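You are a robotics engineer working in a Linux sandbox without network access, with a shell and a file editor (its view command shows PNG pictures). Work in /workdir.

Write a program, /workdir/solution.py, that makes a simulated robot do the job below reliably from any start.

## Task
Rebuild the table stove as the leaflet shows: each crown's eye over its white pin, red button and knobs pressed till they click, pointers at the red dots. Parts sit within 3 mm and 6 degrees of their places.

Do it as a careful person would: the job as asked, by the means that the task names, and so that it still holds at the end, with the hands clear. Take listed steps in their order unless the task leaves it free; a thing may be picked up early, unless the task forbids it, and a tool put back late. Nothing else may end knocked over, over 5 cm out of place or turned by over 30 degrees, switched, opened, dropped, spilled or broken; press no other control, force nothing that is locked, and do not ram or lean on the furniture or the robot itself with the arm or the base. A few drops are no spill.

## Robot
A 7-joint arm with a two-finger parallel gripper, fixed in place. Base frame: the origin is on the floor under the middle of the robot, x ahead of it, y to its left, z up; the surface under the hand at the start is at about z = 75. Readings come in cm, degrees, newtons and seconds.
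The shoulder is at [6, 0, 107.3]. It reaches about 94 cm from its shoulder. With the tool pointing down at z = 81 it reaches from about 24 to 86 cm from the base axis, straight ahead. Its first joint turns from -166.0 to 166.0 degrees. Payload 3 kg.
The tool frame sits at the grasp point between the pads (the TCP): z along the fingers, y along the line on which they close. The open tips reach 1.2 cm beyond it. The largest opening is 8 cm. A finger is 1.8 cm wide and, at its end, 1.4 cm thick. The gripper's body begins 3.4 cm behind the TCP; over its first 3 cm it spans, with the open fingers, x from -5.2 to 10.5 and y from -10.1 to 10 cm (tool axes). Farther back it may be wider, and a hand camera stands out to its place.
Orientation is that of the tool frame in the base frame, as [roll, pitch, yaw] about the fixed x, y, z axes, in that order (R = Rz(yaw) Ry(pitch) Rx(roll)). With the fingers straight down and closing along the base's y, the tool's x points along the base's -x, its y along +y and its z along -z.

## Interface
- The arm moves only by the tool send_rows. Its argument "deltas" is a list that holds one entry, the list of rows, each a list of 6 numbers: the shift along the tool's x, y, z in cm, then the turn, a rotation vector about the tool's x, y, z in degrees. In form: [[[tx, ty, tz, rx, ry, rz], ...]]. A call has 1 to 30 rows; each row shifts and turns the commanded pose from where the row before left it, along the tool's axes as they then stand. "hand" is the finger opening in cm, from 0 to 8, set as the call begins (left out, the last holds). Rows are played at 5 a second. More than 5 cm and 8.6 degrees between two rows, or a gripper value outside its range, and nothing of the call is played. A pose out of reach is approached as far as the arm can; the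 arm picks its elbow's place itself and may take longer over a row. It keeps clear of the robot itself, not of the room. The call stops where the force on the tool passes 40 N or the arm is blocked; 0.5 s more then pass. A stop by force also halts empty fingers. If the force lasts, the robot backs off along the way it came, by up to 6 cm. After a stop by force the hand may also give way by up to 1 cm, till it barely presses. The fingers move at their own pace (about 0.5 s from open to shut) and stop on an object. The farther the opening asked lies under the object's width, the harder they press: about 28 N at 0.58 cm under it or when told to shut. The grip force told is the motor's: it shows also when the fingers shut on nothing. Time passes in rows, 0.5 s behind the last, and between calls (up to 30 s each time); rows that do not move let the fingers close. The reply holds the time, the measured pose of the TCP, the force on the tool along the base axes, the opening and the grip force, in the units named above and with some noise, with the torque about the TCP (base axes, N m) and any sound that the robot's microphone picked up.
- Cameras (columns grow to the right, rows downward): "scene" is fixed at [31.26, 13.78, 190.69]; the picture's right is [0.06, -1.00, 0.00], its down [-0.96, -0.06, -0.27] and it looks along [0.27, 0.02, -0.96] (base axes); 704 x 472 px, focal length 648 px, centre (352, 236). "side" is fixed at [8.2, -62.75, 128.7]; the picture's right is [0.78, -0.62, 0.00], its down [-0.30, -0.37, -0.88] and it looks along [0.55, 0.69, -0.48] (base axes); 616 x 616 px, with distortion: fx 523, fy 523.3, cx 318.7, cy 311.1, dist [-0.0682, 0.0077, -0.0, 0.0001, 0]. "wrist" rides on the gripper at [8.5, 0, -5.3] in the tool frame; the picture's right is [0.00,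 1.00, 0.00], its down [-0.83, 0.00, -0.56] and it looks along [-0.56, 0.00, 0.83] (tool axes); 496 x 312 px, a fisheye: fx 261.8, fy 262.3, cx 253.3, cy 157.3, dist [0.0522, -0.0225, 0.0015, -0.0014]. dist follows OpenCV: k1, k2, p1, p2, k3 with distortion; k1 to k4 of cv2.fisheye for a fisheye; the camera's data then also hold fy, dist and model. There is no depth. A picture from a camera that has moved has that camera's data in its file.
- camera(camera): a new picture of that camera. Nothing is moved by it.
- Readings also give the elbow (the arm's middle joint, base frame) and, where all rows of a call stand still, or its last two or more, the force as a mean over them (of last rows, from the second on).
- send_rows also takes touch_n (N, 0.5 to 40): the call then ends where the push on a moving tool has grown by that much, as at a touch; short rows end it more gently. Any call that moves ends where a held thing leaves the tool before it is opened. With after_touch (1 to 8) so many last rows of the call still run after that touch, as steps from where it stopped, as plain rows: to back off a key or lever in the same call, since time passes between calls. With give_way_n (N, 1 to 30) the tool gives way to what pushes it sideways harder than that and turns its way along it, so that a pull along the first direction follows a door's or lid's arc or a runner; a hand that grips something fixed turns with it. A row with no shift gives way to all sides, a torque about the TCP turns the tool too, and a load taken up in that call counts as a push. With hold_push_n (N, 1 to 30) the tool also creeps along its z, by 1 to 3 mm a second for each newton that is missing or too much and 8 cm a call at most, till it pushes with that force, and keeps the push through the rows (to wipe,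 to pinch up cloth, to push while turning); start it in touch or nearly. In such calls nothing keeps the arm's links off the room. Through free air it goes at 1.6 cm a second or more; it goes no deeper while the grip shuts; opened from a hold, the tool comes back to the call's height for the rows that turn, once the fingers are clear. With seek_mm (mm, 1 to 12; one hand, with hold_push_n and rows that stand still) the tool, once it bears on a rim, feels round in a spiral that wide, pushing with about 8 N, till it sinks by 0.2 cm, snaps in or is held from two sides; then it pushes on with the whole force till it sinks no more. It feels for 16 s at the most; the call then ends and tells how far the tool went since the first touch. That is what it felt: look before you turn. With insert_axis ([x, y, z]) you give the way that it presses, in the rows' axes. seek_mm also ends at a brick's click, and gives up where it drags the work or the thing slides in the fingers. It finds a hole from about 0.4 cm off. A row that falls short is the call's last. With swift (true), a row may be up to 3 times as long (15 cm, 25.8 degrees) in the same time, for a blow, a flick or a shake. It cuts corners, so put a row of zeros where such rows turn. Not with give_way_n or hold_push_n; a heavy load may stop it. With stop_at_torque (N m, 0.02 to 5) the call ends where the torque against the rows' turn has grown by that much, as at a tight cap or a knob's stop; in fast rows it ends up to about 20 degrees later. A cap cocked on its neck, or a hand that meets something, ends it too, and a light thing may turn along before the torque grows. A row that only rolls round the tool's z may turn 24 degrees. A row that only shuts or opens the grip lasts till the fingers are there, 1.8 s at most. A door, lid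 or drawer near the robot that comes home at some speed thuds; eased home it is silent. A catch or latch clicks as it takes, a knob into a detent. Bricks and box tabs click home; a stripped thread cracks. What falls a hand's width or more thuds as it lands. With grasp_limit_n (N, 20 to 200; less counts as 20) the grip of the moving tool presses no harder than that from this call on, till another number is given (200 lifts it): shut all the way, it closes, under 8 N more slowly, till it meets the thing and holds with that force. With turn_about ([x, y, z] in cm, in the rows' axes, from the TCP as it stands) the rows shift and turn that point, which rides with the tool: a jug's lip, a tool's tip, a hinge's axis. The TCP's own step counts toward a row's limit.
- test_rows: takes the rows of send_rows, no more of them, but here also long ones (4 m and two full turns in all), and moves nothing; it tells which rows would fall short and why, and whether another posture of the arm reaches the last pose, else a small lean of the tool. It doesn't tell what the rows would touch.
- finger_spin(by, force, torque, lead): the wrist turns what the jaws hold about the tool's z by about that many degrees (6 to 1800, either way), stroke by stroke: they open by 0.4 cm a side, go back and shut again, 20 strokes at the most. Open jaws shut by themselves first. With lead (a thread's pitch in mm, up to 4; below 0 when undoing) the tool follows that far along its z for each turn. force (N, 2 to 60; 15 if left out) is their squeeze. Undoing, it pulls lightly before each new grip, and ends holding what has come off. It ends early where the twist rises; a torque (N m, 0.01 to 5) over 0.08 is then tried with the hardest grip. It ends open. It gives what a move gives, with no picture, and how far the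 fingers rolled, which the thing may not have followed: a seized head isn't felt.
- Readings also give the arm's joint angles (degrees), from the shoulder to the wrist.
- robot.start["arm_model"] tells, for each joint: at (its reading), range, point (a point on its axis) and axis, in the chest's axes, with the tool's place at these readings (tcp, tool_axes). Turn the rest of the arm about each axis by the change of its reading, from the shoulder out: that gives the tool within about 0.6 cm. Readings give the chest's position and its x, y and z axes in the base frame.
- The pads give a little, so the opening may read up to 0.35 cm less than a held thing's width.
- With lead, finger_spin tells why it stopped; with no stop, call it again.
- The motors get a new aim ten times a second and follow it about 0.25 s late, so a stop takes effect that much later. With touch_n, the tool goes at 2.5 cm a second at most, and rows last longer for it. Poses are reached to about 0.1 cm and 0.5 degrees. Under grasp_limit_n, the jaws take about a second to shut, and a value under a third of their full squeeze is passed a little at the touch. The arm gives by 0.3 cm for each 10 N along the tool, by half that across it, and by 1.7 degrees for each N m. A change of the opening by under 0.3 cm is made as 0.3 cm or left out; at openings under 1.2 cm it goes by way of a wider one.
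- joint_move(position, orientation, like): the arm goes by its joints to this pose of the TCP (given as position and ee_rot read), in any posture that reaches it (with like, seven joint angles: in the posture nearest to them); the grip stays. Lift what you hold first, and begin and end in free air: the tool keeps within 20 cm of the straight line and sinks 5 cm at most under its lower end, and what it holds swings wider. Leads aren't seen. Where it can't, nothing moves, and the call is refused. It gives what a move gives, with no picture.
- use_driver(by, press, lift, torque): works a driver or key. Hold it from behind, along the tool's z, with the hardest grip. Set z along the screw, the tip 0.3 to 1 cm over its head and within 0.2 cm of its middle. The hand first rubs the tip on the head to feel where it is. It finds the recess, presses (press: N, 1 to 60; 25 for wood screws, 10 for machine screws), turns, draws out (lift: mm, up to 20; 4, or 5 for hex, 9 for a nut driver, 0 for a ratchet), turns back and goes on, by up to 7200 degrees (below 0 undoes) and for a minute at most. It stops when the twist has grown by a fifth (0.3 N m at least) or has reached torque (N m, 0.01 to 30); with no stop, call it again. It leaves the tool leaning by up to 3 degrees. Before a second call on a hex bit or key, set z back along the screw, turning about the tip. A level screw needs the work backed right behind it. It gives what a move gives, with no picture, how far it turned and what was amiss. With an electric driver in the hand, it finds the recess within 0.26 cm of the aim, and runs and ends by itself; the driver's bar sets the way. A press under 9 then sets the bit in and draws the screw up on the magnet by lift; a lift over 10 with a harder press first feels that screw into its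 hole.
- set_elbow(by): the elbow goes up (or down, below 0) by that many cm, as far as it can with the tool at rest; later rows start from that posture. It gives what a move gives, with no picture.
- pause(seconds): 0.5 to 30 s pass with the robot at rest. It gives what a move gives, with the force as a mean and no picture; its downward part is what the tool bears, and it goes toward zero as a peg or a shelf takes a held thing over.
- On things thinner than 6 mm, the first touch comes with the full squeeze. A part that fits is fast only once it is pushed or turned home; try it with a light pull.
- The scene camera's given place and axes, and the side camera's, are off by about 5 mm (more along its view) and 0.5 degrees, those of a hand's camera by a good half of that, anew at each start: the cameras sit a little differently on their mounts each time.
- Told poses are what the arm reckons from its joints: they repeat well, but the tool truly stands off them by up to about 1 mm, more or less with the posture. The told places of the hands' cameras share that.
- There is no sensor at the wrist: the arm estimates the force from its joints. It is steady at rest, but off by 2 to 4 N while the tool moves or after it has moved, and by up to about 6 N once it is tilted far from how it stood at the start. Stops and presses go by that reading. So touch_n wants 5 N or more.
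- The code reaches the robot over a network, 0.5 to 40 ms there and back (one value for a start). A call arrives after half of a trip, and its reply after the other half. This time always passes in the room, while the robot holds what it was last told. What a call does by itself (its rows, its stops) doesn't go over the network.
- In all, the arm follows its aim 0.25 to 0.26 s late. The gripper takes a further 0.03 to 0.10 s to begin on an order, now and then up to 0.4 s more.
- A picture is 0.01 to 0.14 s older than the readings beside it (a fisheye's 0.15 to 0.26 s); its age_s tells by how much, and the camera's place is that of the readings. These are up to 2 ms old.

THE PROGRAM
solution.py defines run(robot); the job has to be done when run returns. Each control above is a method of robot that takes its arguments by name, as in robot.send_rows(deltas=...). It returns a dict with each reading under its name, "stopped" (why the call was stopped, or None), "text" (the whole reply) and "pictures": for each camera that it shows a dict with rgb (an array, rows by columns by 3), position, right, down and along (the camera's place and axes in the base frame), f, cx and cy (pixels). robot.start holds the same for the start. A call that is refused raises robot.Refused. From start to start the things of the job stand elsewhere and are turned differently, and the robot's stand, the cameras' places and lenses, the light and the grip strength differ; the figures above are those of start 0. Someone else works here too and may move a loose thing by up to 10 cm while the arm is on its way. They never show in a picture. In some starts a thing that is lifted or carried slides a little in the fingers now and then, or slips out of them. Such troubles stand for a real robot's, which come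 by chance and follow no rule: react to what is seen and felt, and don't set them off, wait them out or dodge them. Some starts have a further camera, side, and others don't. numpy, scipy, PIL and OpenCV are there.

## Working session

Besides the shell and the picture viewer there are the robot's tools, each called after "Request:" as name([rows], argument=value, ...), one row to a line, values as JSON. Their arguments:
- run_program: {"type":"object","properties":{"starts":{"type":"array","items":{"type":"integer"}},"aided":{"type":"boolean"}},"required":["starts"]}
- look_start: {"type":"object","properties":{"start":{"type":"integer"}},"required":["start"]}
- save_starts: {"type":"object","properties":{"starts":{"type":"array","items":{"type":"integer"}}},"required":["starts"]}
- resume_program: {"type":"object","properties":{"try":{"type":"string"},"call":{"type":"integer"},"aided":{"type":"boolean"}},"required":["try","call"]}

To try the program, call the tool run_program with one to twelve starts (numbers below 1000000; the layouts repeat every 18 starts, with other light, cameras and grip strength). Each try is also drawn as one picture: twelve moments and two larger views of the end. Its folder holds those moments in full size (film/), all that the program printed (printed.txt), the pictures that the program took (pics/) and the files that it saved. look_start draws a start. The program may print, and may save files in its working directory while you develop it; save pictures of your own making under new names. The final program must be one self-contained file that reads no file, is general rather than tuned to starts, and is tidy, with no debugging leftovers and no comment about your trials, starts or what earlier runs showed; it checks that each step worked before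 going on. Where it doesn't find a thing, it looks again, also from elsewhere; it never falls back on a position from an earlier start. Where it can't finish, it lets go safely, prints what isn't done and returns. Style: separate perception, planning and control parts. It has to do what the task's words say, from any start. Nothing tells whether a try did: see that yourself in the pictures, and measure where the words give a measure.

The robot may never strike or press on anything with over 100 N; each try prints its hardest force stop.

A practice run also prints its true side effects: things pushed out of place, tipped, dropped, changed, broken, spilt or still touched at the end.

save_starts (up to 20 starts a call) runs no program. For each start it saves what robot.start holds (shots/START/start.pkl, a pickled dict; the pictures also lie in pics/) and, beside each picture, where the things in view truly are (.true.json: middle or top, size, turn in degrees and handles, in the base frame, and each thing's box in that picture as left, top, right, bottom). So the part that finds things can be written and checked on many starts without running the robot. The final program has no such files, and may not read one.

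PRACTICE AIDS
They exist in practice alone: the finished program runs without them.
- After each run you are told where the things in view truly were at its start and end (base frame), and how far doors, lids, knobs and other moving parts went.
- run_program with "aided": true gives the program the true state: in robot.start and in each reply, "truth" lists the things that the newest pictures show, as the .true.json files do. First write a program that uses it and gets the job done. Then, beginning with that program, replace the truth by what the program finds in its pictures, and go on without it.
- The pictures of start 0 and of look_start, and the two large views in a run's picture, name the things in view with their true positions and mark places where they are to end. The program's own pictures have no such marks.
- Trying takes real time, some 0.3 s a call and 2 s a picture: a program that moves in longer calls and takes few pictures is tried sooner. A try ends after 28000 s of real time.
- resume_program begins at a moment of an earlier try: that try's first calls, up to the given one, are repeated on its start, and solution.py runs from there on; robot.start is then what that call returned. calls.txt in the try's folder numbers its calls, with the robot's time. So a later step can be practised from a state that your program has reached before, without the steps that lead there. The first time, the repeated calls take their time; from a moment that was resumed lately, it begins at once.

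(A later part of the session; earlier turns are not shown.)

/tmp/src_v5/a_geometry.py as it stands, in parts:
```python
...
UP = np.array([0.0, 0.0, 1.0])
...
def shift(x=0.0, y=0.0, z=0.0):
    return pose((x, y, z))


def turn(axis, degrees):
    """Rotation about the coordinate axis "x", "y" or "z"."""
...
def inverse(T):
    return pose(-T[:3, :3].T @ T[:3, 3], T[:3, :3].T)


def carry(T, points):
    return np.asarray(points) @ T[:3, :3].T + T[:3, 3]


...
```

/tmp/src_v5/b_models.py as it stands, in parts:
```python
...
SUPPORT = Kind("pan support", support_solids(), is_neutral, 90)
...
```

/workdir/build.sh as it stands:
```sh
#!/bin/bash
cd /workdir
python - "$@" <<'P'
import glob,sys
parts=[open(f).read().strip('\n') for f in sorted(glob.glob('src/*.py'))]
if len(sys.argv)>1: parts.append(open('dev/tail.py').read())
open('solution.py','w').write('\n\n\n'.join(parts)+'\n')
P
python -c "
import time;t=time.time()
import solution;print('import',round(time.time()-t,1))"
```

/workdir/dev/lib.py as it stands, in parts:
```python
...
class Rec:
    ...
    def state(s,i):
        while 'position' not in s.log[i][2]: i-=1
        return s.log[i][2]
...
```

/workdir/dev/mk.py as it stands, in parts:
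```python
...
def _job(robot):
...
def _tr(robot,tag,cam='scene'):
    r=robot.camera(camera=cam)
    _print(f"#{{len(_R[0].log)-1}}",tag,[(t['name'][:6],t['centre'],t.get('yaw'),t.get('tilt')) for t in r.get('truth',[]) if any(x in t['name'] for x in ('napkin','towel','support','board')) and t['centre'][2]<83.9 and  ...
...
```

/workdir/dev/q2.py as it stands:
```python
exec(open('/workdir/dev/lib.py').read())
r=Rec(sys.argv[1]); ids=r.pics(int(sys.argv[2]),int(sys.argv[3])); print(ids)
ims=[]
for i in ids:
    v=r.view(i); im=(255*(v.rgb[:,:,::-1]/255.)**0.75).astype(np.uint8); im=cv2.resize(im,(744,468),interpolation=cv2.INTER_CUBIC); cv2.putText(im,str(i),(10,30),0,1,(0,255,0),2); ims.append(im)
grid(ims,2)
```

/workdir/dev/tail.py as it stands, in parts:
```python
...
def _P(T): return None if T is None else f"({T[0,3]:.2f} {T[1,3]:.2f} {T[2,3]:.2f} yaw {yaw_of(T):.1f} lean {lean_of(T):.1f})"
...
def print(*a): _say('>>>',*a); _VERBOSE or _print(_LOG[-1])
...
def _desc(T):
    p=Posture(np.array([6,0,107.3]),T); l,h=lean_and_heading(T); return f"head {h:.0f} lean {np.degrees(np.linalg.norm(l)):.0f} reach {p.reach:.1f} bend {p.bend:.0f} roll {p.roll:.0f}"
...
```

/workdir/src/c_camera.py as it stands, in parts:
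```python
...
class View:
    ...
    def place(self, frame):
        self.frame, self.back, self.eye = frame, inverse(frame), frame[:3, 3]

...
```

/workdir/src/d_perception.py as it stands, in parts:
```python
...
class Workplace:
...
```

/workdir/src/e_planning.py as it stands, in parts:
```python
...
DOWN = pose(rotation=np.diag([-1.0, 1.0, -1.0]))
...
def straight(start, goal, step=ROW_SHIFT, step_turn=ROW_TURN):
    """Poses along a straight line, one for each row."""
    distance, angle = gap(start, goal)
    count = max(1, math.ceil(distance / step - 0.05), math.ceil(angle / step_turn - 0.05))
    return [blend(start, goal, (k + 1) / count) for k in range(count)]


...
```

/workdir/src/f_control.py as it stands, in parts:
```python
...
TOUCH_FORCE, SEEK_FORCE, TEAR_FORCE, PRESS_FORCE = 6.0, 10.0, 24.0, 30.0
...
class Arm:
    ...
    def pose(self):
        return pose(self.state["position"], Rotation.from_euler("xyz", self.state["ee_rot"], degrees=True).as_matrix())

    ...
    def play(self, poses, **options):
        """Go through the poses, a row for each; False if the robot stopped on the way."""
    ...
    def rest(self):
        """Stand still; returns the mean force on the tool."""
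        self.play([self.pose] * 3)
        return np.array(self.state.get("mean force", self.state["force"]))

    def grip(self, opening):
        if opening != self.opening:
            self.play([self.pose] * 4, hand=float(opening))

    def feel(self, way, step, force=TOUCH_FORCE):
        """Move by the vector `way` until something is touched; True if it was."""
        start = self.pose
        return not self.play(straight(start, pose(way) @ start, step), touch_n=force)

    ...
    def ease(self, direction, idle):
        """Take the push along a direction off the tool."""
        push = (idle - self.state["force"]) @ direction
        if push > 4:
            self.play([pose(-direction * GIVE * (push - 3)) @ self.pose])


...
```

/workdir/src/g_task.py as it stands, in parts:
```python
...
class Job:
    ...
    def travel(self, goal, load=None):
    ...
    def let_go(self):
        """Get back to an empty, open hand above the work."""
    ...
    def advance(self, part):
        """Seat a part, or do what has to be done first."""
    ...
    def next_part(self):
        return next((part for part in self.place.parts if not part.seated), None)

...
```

```bash
cd /workdir && for r in 036_start7 037_start7 038_start7 039_start7; do echo == $r; cat runs/$r/printed.txt | cut -c1-240 | head -60; done; ls runs/039_start7 runs/039_start7/pics | head -80
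```

```text
== 036_start7
state 029_start7@253
#1 start [('round ', [79.6, 50.6, 78.0], -122.0, 7), ('round ', [75.3, -28.6, 78.0], -81.0, 7), ('grey s', [65.7, 11.0, 75.6], -90.0, 0)]
#61 step 0 [('round ', [52.8, 40.1, 78.0], -90.0, 7), ('round ', [75.3, -28.6, 78.0], -81.0, 7), ('red te', [61.0, 47.4, 77.2], None, None), ('grey s', [65.7, 11.0, 75.6], -90.0, 0)]
#82 t523 >>> the arm was stopped (stopped in row 22: the force on the tool changed by as much as was asked; the commanded pose now lies on the row's line, as far along as the tool got)
#85 step 1 [('round ', [53.9, 40.0, 78.0], -91.0, 7), ('round ', [75.3, -28.6, 78.0], -81.0, 7), ('red te', [61.6, 46.4, 78.8], None, None), ('grey s', [65.9, 11.0, 75.6], -90.0, 0)]
#106 t569 >>> the cloth does not come off
#109 step 2 [('round ', [53.9, 40.0, 78.0], -91.0, 7), ('round ', [75.3, -28.6, 78.0], -81.0, 7), ('red te', [63.2, 45.7, 77.6], None, None), ('grey s', [65.9, 11.0, 75.6], -90.0, 0)]
#130 t610 >>> the cloth does not come off
#133 step 3 [('round ', [55.0, 40.1, 78.1], -91.0, 7), ('round ', [75.4, -28.7, 78.0], -82.0, 7), ('red te', [63.6, 46.4, 79.1], None, None), ('grey s', [66.6, 11.0, 75.6], -91.0, 0)]
#154 t654 >>> the cloth does not come off
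#157 step 4 [('round ', [56.8, 39.7, 78.0], -94.0, 7), ('round ', [75.4, -29.2, 78.0], -84.0, 7), ('red te', [65.6, 45.6, 78.8], None, None), ('grey s', [67.7, 10.7, 75.6], -93.0, 0)]
#192 step 5 [('round ', [53.3, 39.7, 78.1], -89.0, 7), ('round ', [75.4, -29.2, 78.0], -84.0, 7), ('red te', [61.7, 45.3, 77.6], None, None), ('grey s', [67.7, 10.7, 75.6], -93.0, 0)]
#214 before tug head 165 lean 2 reach 66.0 bend 51 roll -126 -> head 165 lean 36 reach 70.4 bend 41 roll -100 [('round ', [57.4, 38.4, 78.6], -97.0, 4), ('round ', [75.4, -29.2, 78.0], -84.0, 7), ('red te', [62.4, 44.5, 78.0], None, None), 
#216 after tug True 0.61 [-3.3, -0.8, 1.3] [('round ', [82.5, 37.3, 79.1], -19.0, 10), ('round ', [75.4, -29.2, 78.0], -84.0, 7), ('red te', [78.0, 43.9, 78.2], None, None), ('grey s', [67.7, 10.7, 75.6], -93.0, 0)]
#217  [('round ', [82.5, 37.3, 79.1], -19.0, 10), ('round ', [75.4, -29.2, 78.0], -84.0, 7), ('red te', [78.0, 43.9, 78.2], None, None), ('grey s', [67.7, 10.7, 75.6], -93.0, 0)]
#223 step 6 [('round ', [89.3, 39.9, 78.1], -1.0, 8), ('round ', [75.4, -29.2, 78.0], -84.0, 7), ('red te', [82.5, 46.3, 77.9], None, None), ('grey s', [67.7, 10.7, 75.6], -93.0, 0)]
#318 step 7 [('round ', [97.8, 43.1, 77.4], -27.0, 0), ('round ', [46.1, 41.6, 78.0], -149.0, 5), ('red te', [92.2, 51.4, 76.7], None, None), ('grey s', [67.7, 10.7, 75.6], -93.0, 0)]
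#320 end [('round ', [97.8, 43.1, 77.4], -27.0, 0), ('round ', [46.1, 41.6, 78.0], -149.0, 5)]
== 037_start7
state 029_start7@253
#1 start [('round ', [79.6, 50.6, 78.0], -122.0, 7), ('grey s', [65.7, 11.0, 75.6], -90.0, 0)]
#34 step 0 [('round ', [26.9, 45.1, 76.4], -91.0, 13), ('red te', [34.8, 51.5, 76.1], None, None)]
#59 t497 >>> the cloth is not to be seen
#60 step 1 [('round ', [26.9, 45.1, 76.4], -91.0, 13), ('grey s', [65.7, 11.0, 75.6], -90.0, 0), ('red te', [34.8, 51.5, 76.1], None, None)]
#74 t519 >>> the cloth is not to be seen
#75 step 2 [('round ', [26.9, 45.1, 76.4], -91.0, 13), ('red te', [34.8, 51.5, 76.1], None, None), ('grey s', [65.7, 11.0, 75.6], -90.0, 0)]
== 038_start7
state 029_start7@253
#1 start [('round ', [79.6, 50.6, 78.0], -122.0, 7), ('grey s', [65.7, 11.0, 75.6], -90.0, 0)]
#34 step 0 [('round ', [27.0, 45.0, 76.4], -91.0, 13), ('red te', [35.1, 51.6, 76.1], None, None)]
(39.13 50.92 76.18 yaw -40.0 lean 180.0) head 0 lean 0 reach 53.0 bend 29 roll 57
#64 shut 0.47 [('round ', [27.0, 45.0, 76.4], -91.0, 13), ('red te', [35.3, 51.8, 76.1], None, None)]
#67 0 w0.47 [ 0.6 -0.5 -2.9] [40.4 50.9 77. ] None [('round ', [27.0, 45.0, 76.3], -91.0, 13), ('red te', [35.9, 51.7, 76.2], None, None)]
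#69 5 w0.46 [ 0.4 -0.7 -3.2] [41.  50.9 77.4] None [('round ', [27.1, 44.9, 76.3], -92.0, 12), ('red te', [36.7, 51.3, 76.5], None, None)]
#71 10 w0.46 [-2.4 -0.8 -1.9] [41.7 50.9 77.6] None [('round ', [27.6, 45.1, 76.4], -90.0, 11), ('red te', [37.5, 51.0, 76.6], None, None)]
#73 15 w0.49 [-11.8   0.5  -2.4] [41.9 51.  77.9] None [('round ', [27.8, 45.2, 76.7], -90.0, 8), ('red te', [38.1, 51.0, 76.7], None, None)]
#75 20 w0.55 [-22.4   1.4  -1.2] [42.5 51.  78.1] None [('round ', [27.8, 45.2, 76.7], -90.0, 7), ('red te', [39.0, 50.7, 76.7], None, None)]
#77 25 w0.55 [-13.8   0.5  -1.8] [42.9 51.2 77.9] stopped in row 5: the force on the tool passed its limit at 43 N (the readings are from after the stop); the commanded pose is now the measured one [('round ', [27.8, 45.2, 76.8], -90.0, 7),
== 039_start7
state 029_start7@253
#1 start [('round ', [79.6, 50.6, 78.0], -122.0, 7), ('grey s', [65.7, 11.0, 75.6], -90.0, 0)]
#34 step 0 [('round ', [26.9, 45.2, 76.3], -89.0, 12), ('red te', [35.5, 52.0, 76.1], None, None)]
(39.15 42.74 76.18 yaw -48.1 lean 180.0) head 0 lean 0 reach 46.5 bend 21 roll 52
#64 shut 0.51 [('round ', [26.9, 45.2, 76.3], -89.0, 12), ('red te', [35.7, 51.5, 76.2], None, None), ('grey s', [65.7, 11.0, 75.6], -90.0, 0)]
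0.0:0 0.5:-3 1.0:2 1.5:2 1.9:1 2.4:1 2.9:4 3.3:10 3.7:23 STOP 3.4:13 STOP 3.3:11 STOP 3.2:0 3.7:0 4.2:1 4.7:1 5.2:1 5.6:0 6.1:-1 6.6:-0 7.1:1 7.6:2 8.1:4 8.5:9 8.9:0 9.4:3 9.8:1 10.3:-0 10.8:6 11.2:0 11.7:4 12.2:4 12.6:2 13.0:2 13.5:2 14.0:
#105 w0.4 ang 167.116552322275 [('round ', [43.9, 38.7, 77.4], -90.0, 0), ('red te', [48.2, 47.3, 76.9], None, None), ('grey s', [65.7, 11.0, 75.6], -90.0, 0)]
#108 t551 >>> the arm fell short of its goal
#111 step 1 [('round ', [43.9, 38.7, 77.4], -90.0, 0), ('red te', [48.1, 46.8, 77.0], None, None), ('grey s', [65.7, 11.0, 75.6], -90.0, 0)]
#137 t608 >>> the cloth is not to be seen
#138 step 2 [('round ', [43.9, 38.7, 77.4], -90.0, 0), ('red te', [48.1, 46.8, 77.0], None, None), ('grey s', [65.7, 11.0, 75.6], -90.0, 0)]
runs/039_start7:
calls.txt
film
film.png
log.txt
pics
printed.txt
rec.pkl
snap.pkl
solution.py

runs/039_start7/pics:
292_wrist.json
292_wrist.png
293_scene.json
293_scene.png
297_wrist.json
297_wrist.png
300_wrist.json
300_wrist.png
303_wrist.json
303_wrist.png
306_wrist.json
306_wrist.png
312_wrist.json
312_wrist.png
319_wrist.json
319_wrist.png
328_scene.json
328_scene.png
333_wrist.json
333_wrist.png
336_wrist.json
336_wrist.png
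339_wrist.json
339_wrist.png
342_wrist.json
342_wrist.png
346_wrist.json
346_wrist.png
349_wrist.json
349_wrist.png
352_wrist.json
352_wrist.png
360_wrist.json
360_wrist.png
402_scene.json
402_scene.png
408_scene.json
408_scene.png
412_wrist.json
412_wrist.png
417_wrist.json
417_wrist.png
420_scene.json
420_scene.png
423_wrist.json
423_wrist.png
426_wrist.json
426_wrist.png
429_wrist.json
429_wrist.png
431_wrist.json
431_wrist.png
434_wrist.json
434_wrist.png
435_scene.json
435_scene.png
438_wrist.json
438_wrist.png
441_wrist.json
441_wrist.png
```

```bash
cd /workdir && export OMP_NUM_THREADS=1 OPENBLAS_NUM_THREADS=1 && python - <<'P'
import cv2,numpy as np,glob
fs=['297','300','333','336','339','342','346','360','412','417','423','426']
ims=[]
for f in fs:
    im=cv2.imread(f'runs/039_start7/pics/{f}_wrist.png'); im=(255*(im/255.)**0.8).astype(np.uint8); cv2.putText(im,f,(10,30),0,1,(0,255,0),2); ims.append(im)
cv2.imwrite('v/a.png',np.vstack([np.hstack(ims[i:i+3]) for i in range(0,12,3)]))
P
```

```text
(no output)
```

View /workdir/v/a.png

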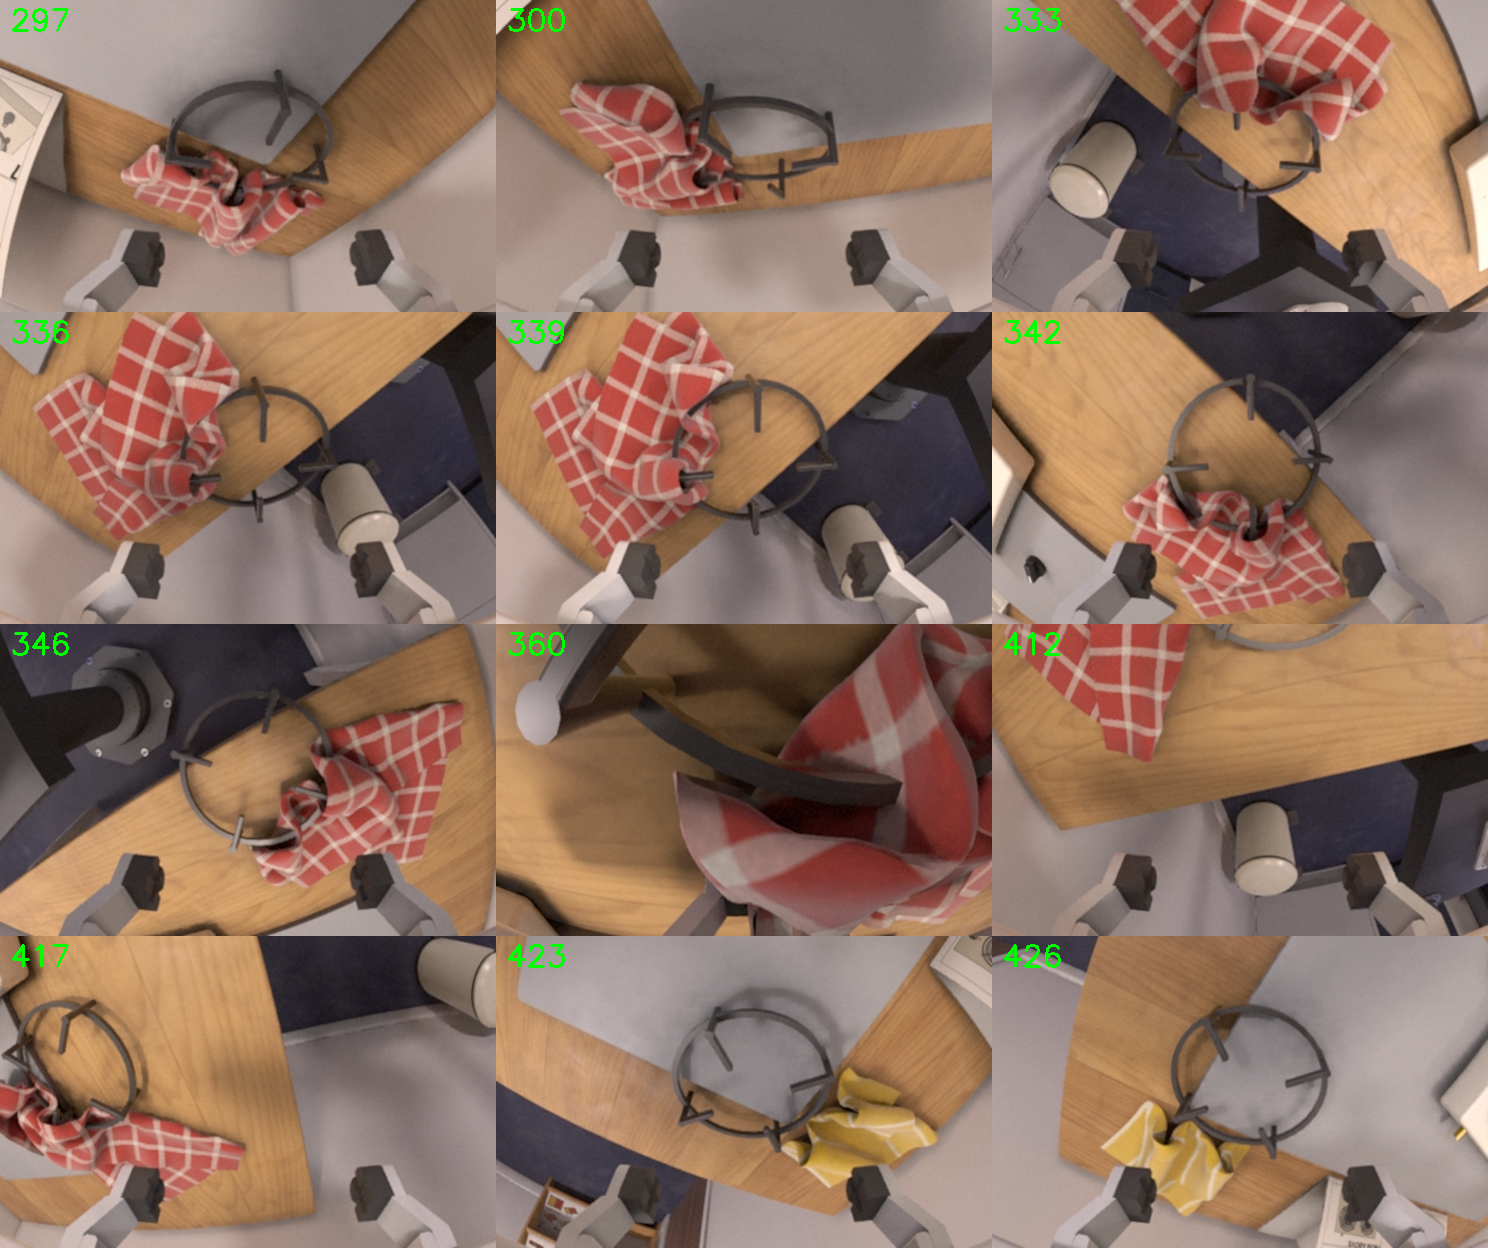

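```bash
cd /workdir && cat > dev/x6.py <<'P'
Workplace.admits=lambda *a:1.0
def anchorage(workplace, home):
    side = np.sign(carry(inverse(workplace.board), home)[0])
    return workplace.board @ shift(side*34, -38.2, -1.2-0.92) @ turn("x", 10.7)
def _pull(self, part, cloth):
    robot=self.arm.robot; arm=self.arm; B=self.place.board; away=B[:3,1]; side=B[:3,0]
    back=inverse(B); (x, y, _), centre = carry(back, cloth).T, carry(back, part.middle)
    beyond = min(centre[1] + SUPPORT.radius + 9, np.percentile(y, 80))
    pinch=B @ shift(np.percentile(x[np.abs(y - beyond) < 2],50), beyond, 0) @ turn("z", 110) @ DOWN; _print(_P(pinch),_desc(pinch))
    arm.grip(6.0)
    self.travel(shift(z=7) @ pinch)
    idle = arm.rest()
    arm.feel(-UP * 7.5, 0.3, TOUCH_FORCE + 1)
    arm.ease(-UP, idle)
    arm.grip(0.0); _tr(robot,f'shut {arm.width} {_P(arm.pose)}','wrist')
    start = shift(z=0.15) @ arm.pose
    arm.play([pose(-away*3.5*a/176)@start@turn('z',-a) for a in range(8,177,8)],touch_n=15)
    start=arm.pose; start[2,3]=start[2,3]; idle=arm.rest(); _tr(robot,f'wound {arm.width} {_P(start)} {idle}','wrist')
    far=0; out=[]; hub=part.middle*[1,1,0]; ph=0
    for k in range(150):
        F=idle-arm.state['force']; f=np.linalg.norm(F[:2]); out.append(f'{far:.1f}:{f:.0f}')
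        far+=float(np.clip((31-f)/130,-0.15,0.3 if f<5 else 0.15))
        if f>15 or ph>0: ph+=0.2
        sw=pose(hub)@turn('z',min(16,ph*2)*math.sin(ph))@pose(-hub)
        goal=sw@pose(away*far)@start
        if not arm.play(straight(arm.pose,goal,0.15)): out.append('STOP'); far-=0.4
        if k%25==24: _print(' '.join(out)); out=[]; _tr(robot,f'w{arm.width} {_P(arm.pose)} {F.round()}','wrist')
        if arm.empty or far>15: break
    _print(' '.join(out)); _tr(robot,f'w{arm.width}','wrist')
    raise KeyError
Job.pull_cloth_off=_pull
def _run(robot):
    j=_job(robot); part=j.next_part(); _tr(robot,'start')
    for n in range(4):
        if not part.on_cloth and n: break
        try: j.advance(part)
        except Setback as e: print(e); j.let_go()
        except KeyError: break
        _tr(robot,f'step {n}')
P
python dev/mk.py dev/x6.py 029_start15@269 029_start2@386 029_start7@253
```

```text
(no output)
```

Request:
resume_program(try="029_start7", call=253, aided=true)

```text
start 7: the program ran to its end; ended at 668 s after 183 calls; force stops 4, the hardest at 42 N; side effects: linen towel was pushed out of place; linen towel is still touched; picture: runs/040_start7/film.png
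truly, at the start (base frame, cm): cream table stove middle [55.6, 9.8, 79.5], turned -93.0 degrees; steel drip ring middle [56.5, 46.0, 76.9], turned -90.0 degrees; large brass crown middle [77.4, 34.4, 77.2], turned -115.0 degrees; large black burner lid middle [68.2, 34.6, 76.9], turned -90.0 degrees; round pan support middle [79.6, 50.6, 78.0], turned -122.0 degrees; steel drip ring middle [56.9, -25.7, 76.9], turned 89.0 degrees; small brass crown middle [77.4, -12.4, 77.2], turned -65.0 degrees; small black burner lid middle [68.2, -12.6, 76.9], turned -90.0 degrees; round pan support middle [75.3, -28.6, 78.0], turned -81.0 degrees; black stove knob middle [60.5, 34.6, 77.4], turned -60.0 degrees; black stove knob middle [49.7, -12.6, 77.4], turned 176.0 degrees; red spark button middle [47.5, -20.3, 75.9], turned 180.0 degrees
truly, at the end (base frame, cm): cream table stove middle [56.8, 8.9, 79.5], turned -95.0 degrees; steel drip ring middle [59.5, 17.5, 82.1], turned 166.0 degrees; large brass crown middle [60.1, 17.5, 83.0], turned -95.0 degrees; large black burner lid middle [59.4, 17.5, 84.0], turned -10.0 degrees; round pan support middle [36.6, 47.7, 77.4], turned -99.0 degrees; steel drip ring middle [58.2, -0.1, 82.1], turned 169.0 degrees; small brass crown middle [58.7, -0.1, 83.0], turned -94.0 degrees; small black burner lid middle [58.1, 0.0, 84.0], turned -29.0 degrees; round pan support middle [75.4, -30.5, 78.0], turned -86.0 degrees; black stove knob middle [63.7, 33.3, 77.4], turned -63.0 degrees; black stove knob middle [50.6, -13.2, 77.4], turned 173.0 degrees; red spark button middle [47.5, -20.3, 75.9], turned 180.0 degrees; red tea towel middle [46.9, 52.5, 77.1], its own corners [[47.9, 49.8, 75.1], [46.1, 58.6, 75.8], [38.4, 59.4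, 75.1], [49.1, 55.2, 81.5]], 15% lying open
state 029_start7@253
#1 start [('round ', [79.6, 50.6, 78.0], -122.0, 7), ('grey s', [65.7, 11.0, 75.6], -90.0, 0)]
#33 step 0 [('round ', [26.9, 45.0, 76.4], -90.0, 13), ('red te', [35.1, 51.7, 76.1], None, None)]
(41.13 51.46 76.18 yaw -63.4 lean 180.0) head 20 lean 0 reach 54.5 bend 30 roll 36
#54 shut 0.3 (41.16 51.54 76.70 yaw -159.9 lean 179.5) [('round ', [26.9, 45.0, 76.4], -90.0, 13), ('red te', [35.4, 51.5, 76.2], None, None)]
#57 wound 0.3 (37.54 51.56 76.76 yaw 89.8 lean 179.5) [-1.15  0.71  3.62] [('round ', [26.7, 44.2, 76.3], -99.0, 14), ('red te', [35.4, 49.2, 76.7], None, None)]
0.0:0 0.2:1 0.5:2 0.7:3 0.9:2 1.1:4 1.3:2 1.6:3 1.8:3 2.0:2 2.2:4 2.4:5 2.6:5 2.7:6 2.9:6 3.0:8 3.2:8 3.3:11 3.5:10 3.6:12 3.8:14 3.9:17 4.0:7 4.2:4 4.4:3
#83 w0.3 (41.91 51.97 76.75 yaw 40.0 lean 179.5) [2. 2. 1.] [('round ', [27.1, 44.4, 76.5], -96.0, 10), ('red te', [37.6, 49.3, 76.6], None, None)]
4.6:8 4.7:8 4.9:10 5.0:9 5.2:11 5.3:7 5.5:8 5.6:9 5.8:10 5.9:12 6.1:14 6.2:16 6.3:17 6.4:22 6.5:14 6.6:13 6.8:14 6.9:16 7.0:20 7.1:20 7.2:24 7.2:22 7.3:25 7.4:24 7.4:22
#109 w0.3 (45.69 49.76 76.73 yaw 54.0 lean 179.5) [22. -1. -4.] [('round ', [27.9, 44.7, 76.9], -90.0, 5), ('red te', [39.7, 48.5, 76.6], None, None), ('grey s', [65.7, 11.0, 75.6], -90.0, 0)]
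7.5:23 7.5:16 7.7:7 7.8:7 8.0:9 8.1:8 8.3:8 8.4:9 8.6:8 8.7:8 8.9:8 9.0:8 9.2:8 9.3:9 9.5:13 9.6:16 9.7:24 9.8:30 9.8:24 9.8:28 9.9:19 9.9:20 10.0:22 10.1:26 10.1:17
#135 w0.29 (48.97 45.68 76.77 yaw 53.2 lean 179.3) [17. -3. -5.] [('round ', [28.1, 46.5, 77.3], -90.0, 1), ('red te', [42.6, 46.7, 76.9], None, None), ('grey s', [66.5, 10.8, 75.6], -91.0, 0)]
10.2:15 10.4:13 10.5:14 10.6:16 10.7:19 10.8:22 10.9:19 11.0:17 11.1:13 11.2:10 11.4:8 11.5:10 11.7:10 11.8:3 12.1:2 12.3:4 12.5:4 12.7:3 12.9:3 13.1:2 13.3:4 13.6:3 13.8:20 13.9:12 14.0:13
#161 w0.29 (51.86 51.00 76.77 yaw 115.1 lean 179.2) [12. -5. -3.] [('round ', [35.7, 49.4, 77.4], -84.0, 0), ('round ', [75.4, -30.4, 78.0], -86.0, 7), ('red te', [47.4, 50.8, 77.1], None, None), ('grey s', [68.0, 9.4, 75.6], -93.0, 0)]
14.1:16 14.2:21 14.3:32 STOP 13.9:7 14.1:17 14.2:33 STOP 13.8:4 14.0:17 14.1:32 STOP 13.7:3 13.9:20 14.0:32 14.0:36 STOP 13.5:5 13.7:5 13.9:4 14.1:3 14.3:4 14.5:5 14.7:7 14.9:4
#183 w0.29 [('round ', [36.6, 47.7, 77.4], -99.0, 0), ('round ', [75.4, -30.5, 78.0], -86.0, 7), ('red te', [46.9, 52.5, 77.1], None, None)]
```

```bash
cd /workdir && export OMP_NUM_THREADS=1 OPENBLAS_NUM_THREADS=1 && python dev/q2.py 040_start7 54 190
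```

```text
[54, 57, 83, 109, 135, 161, 183]
```

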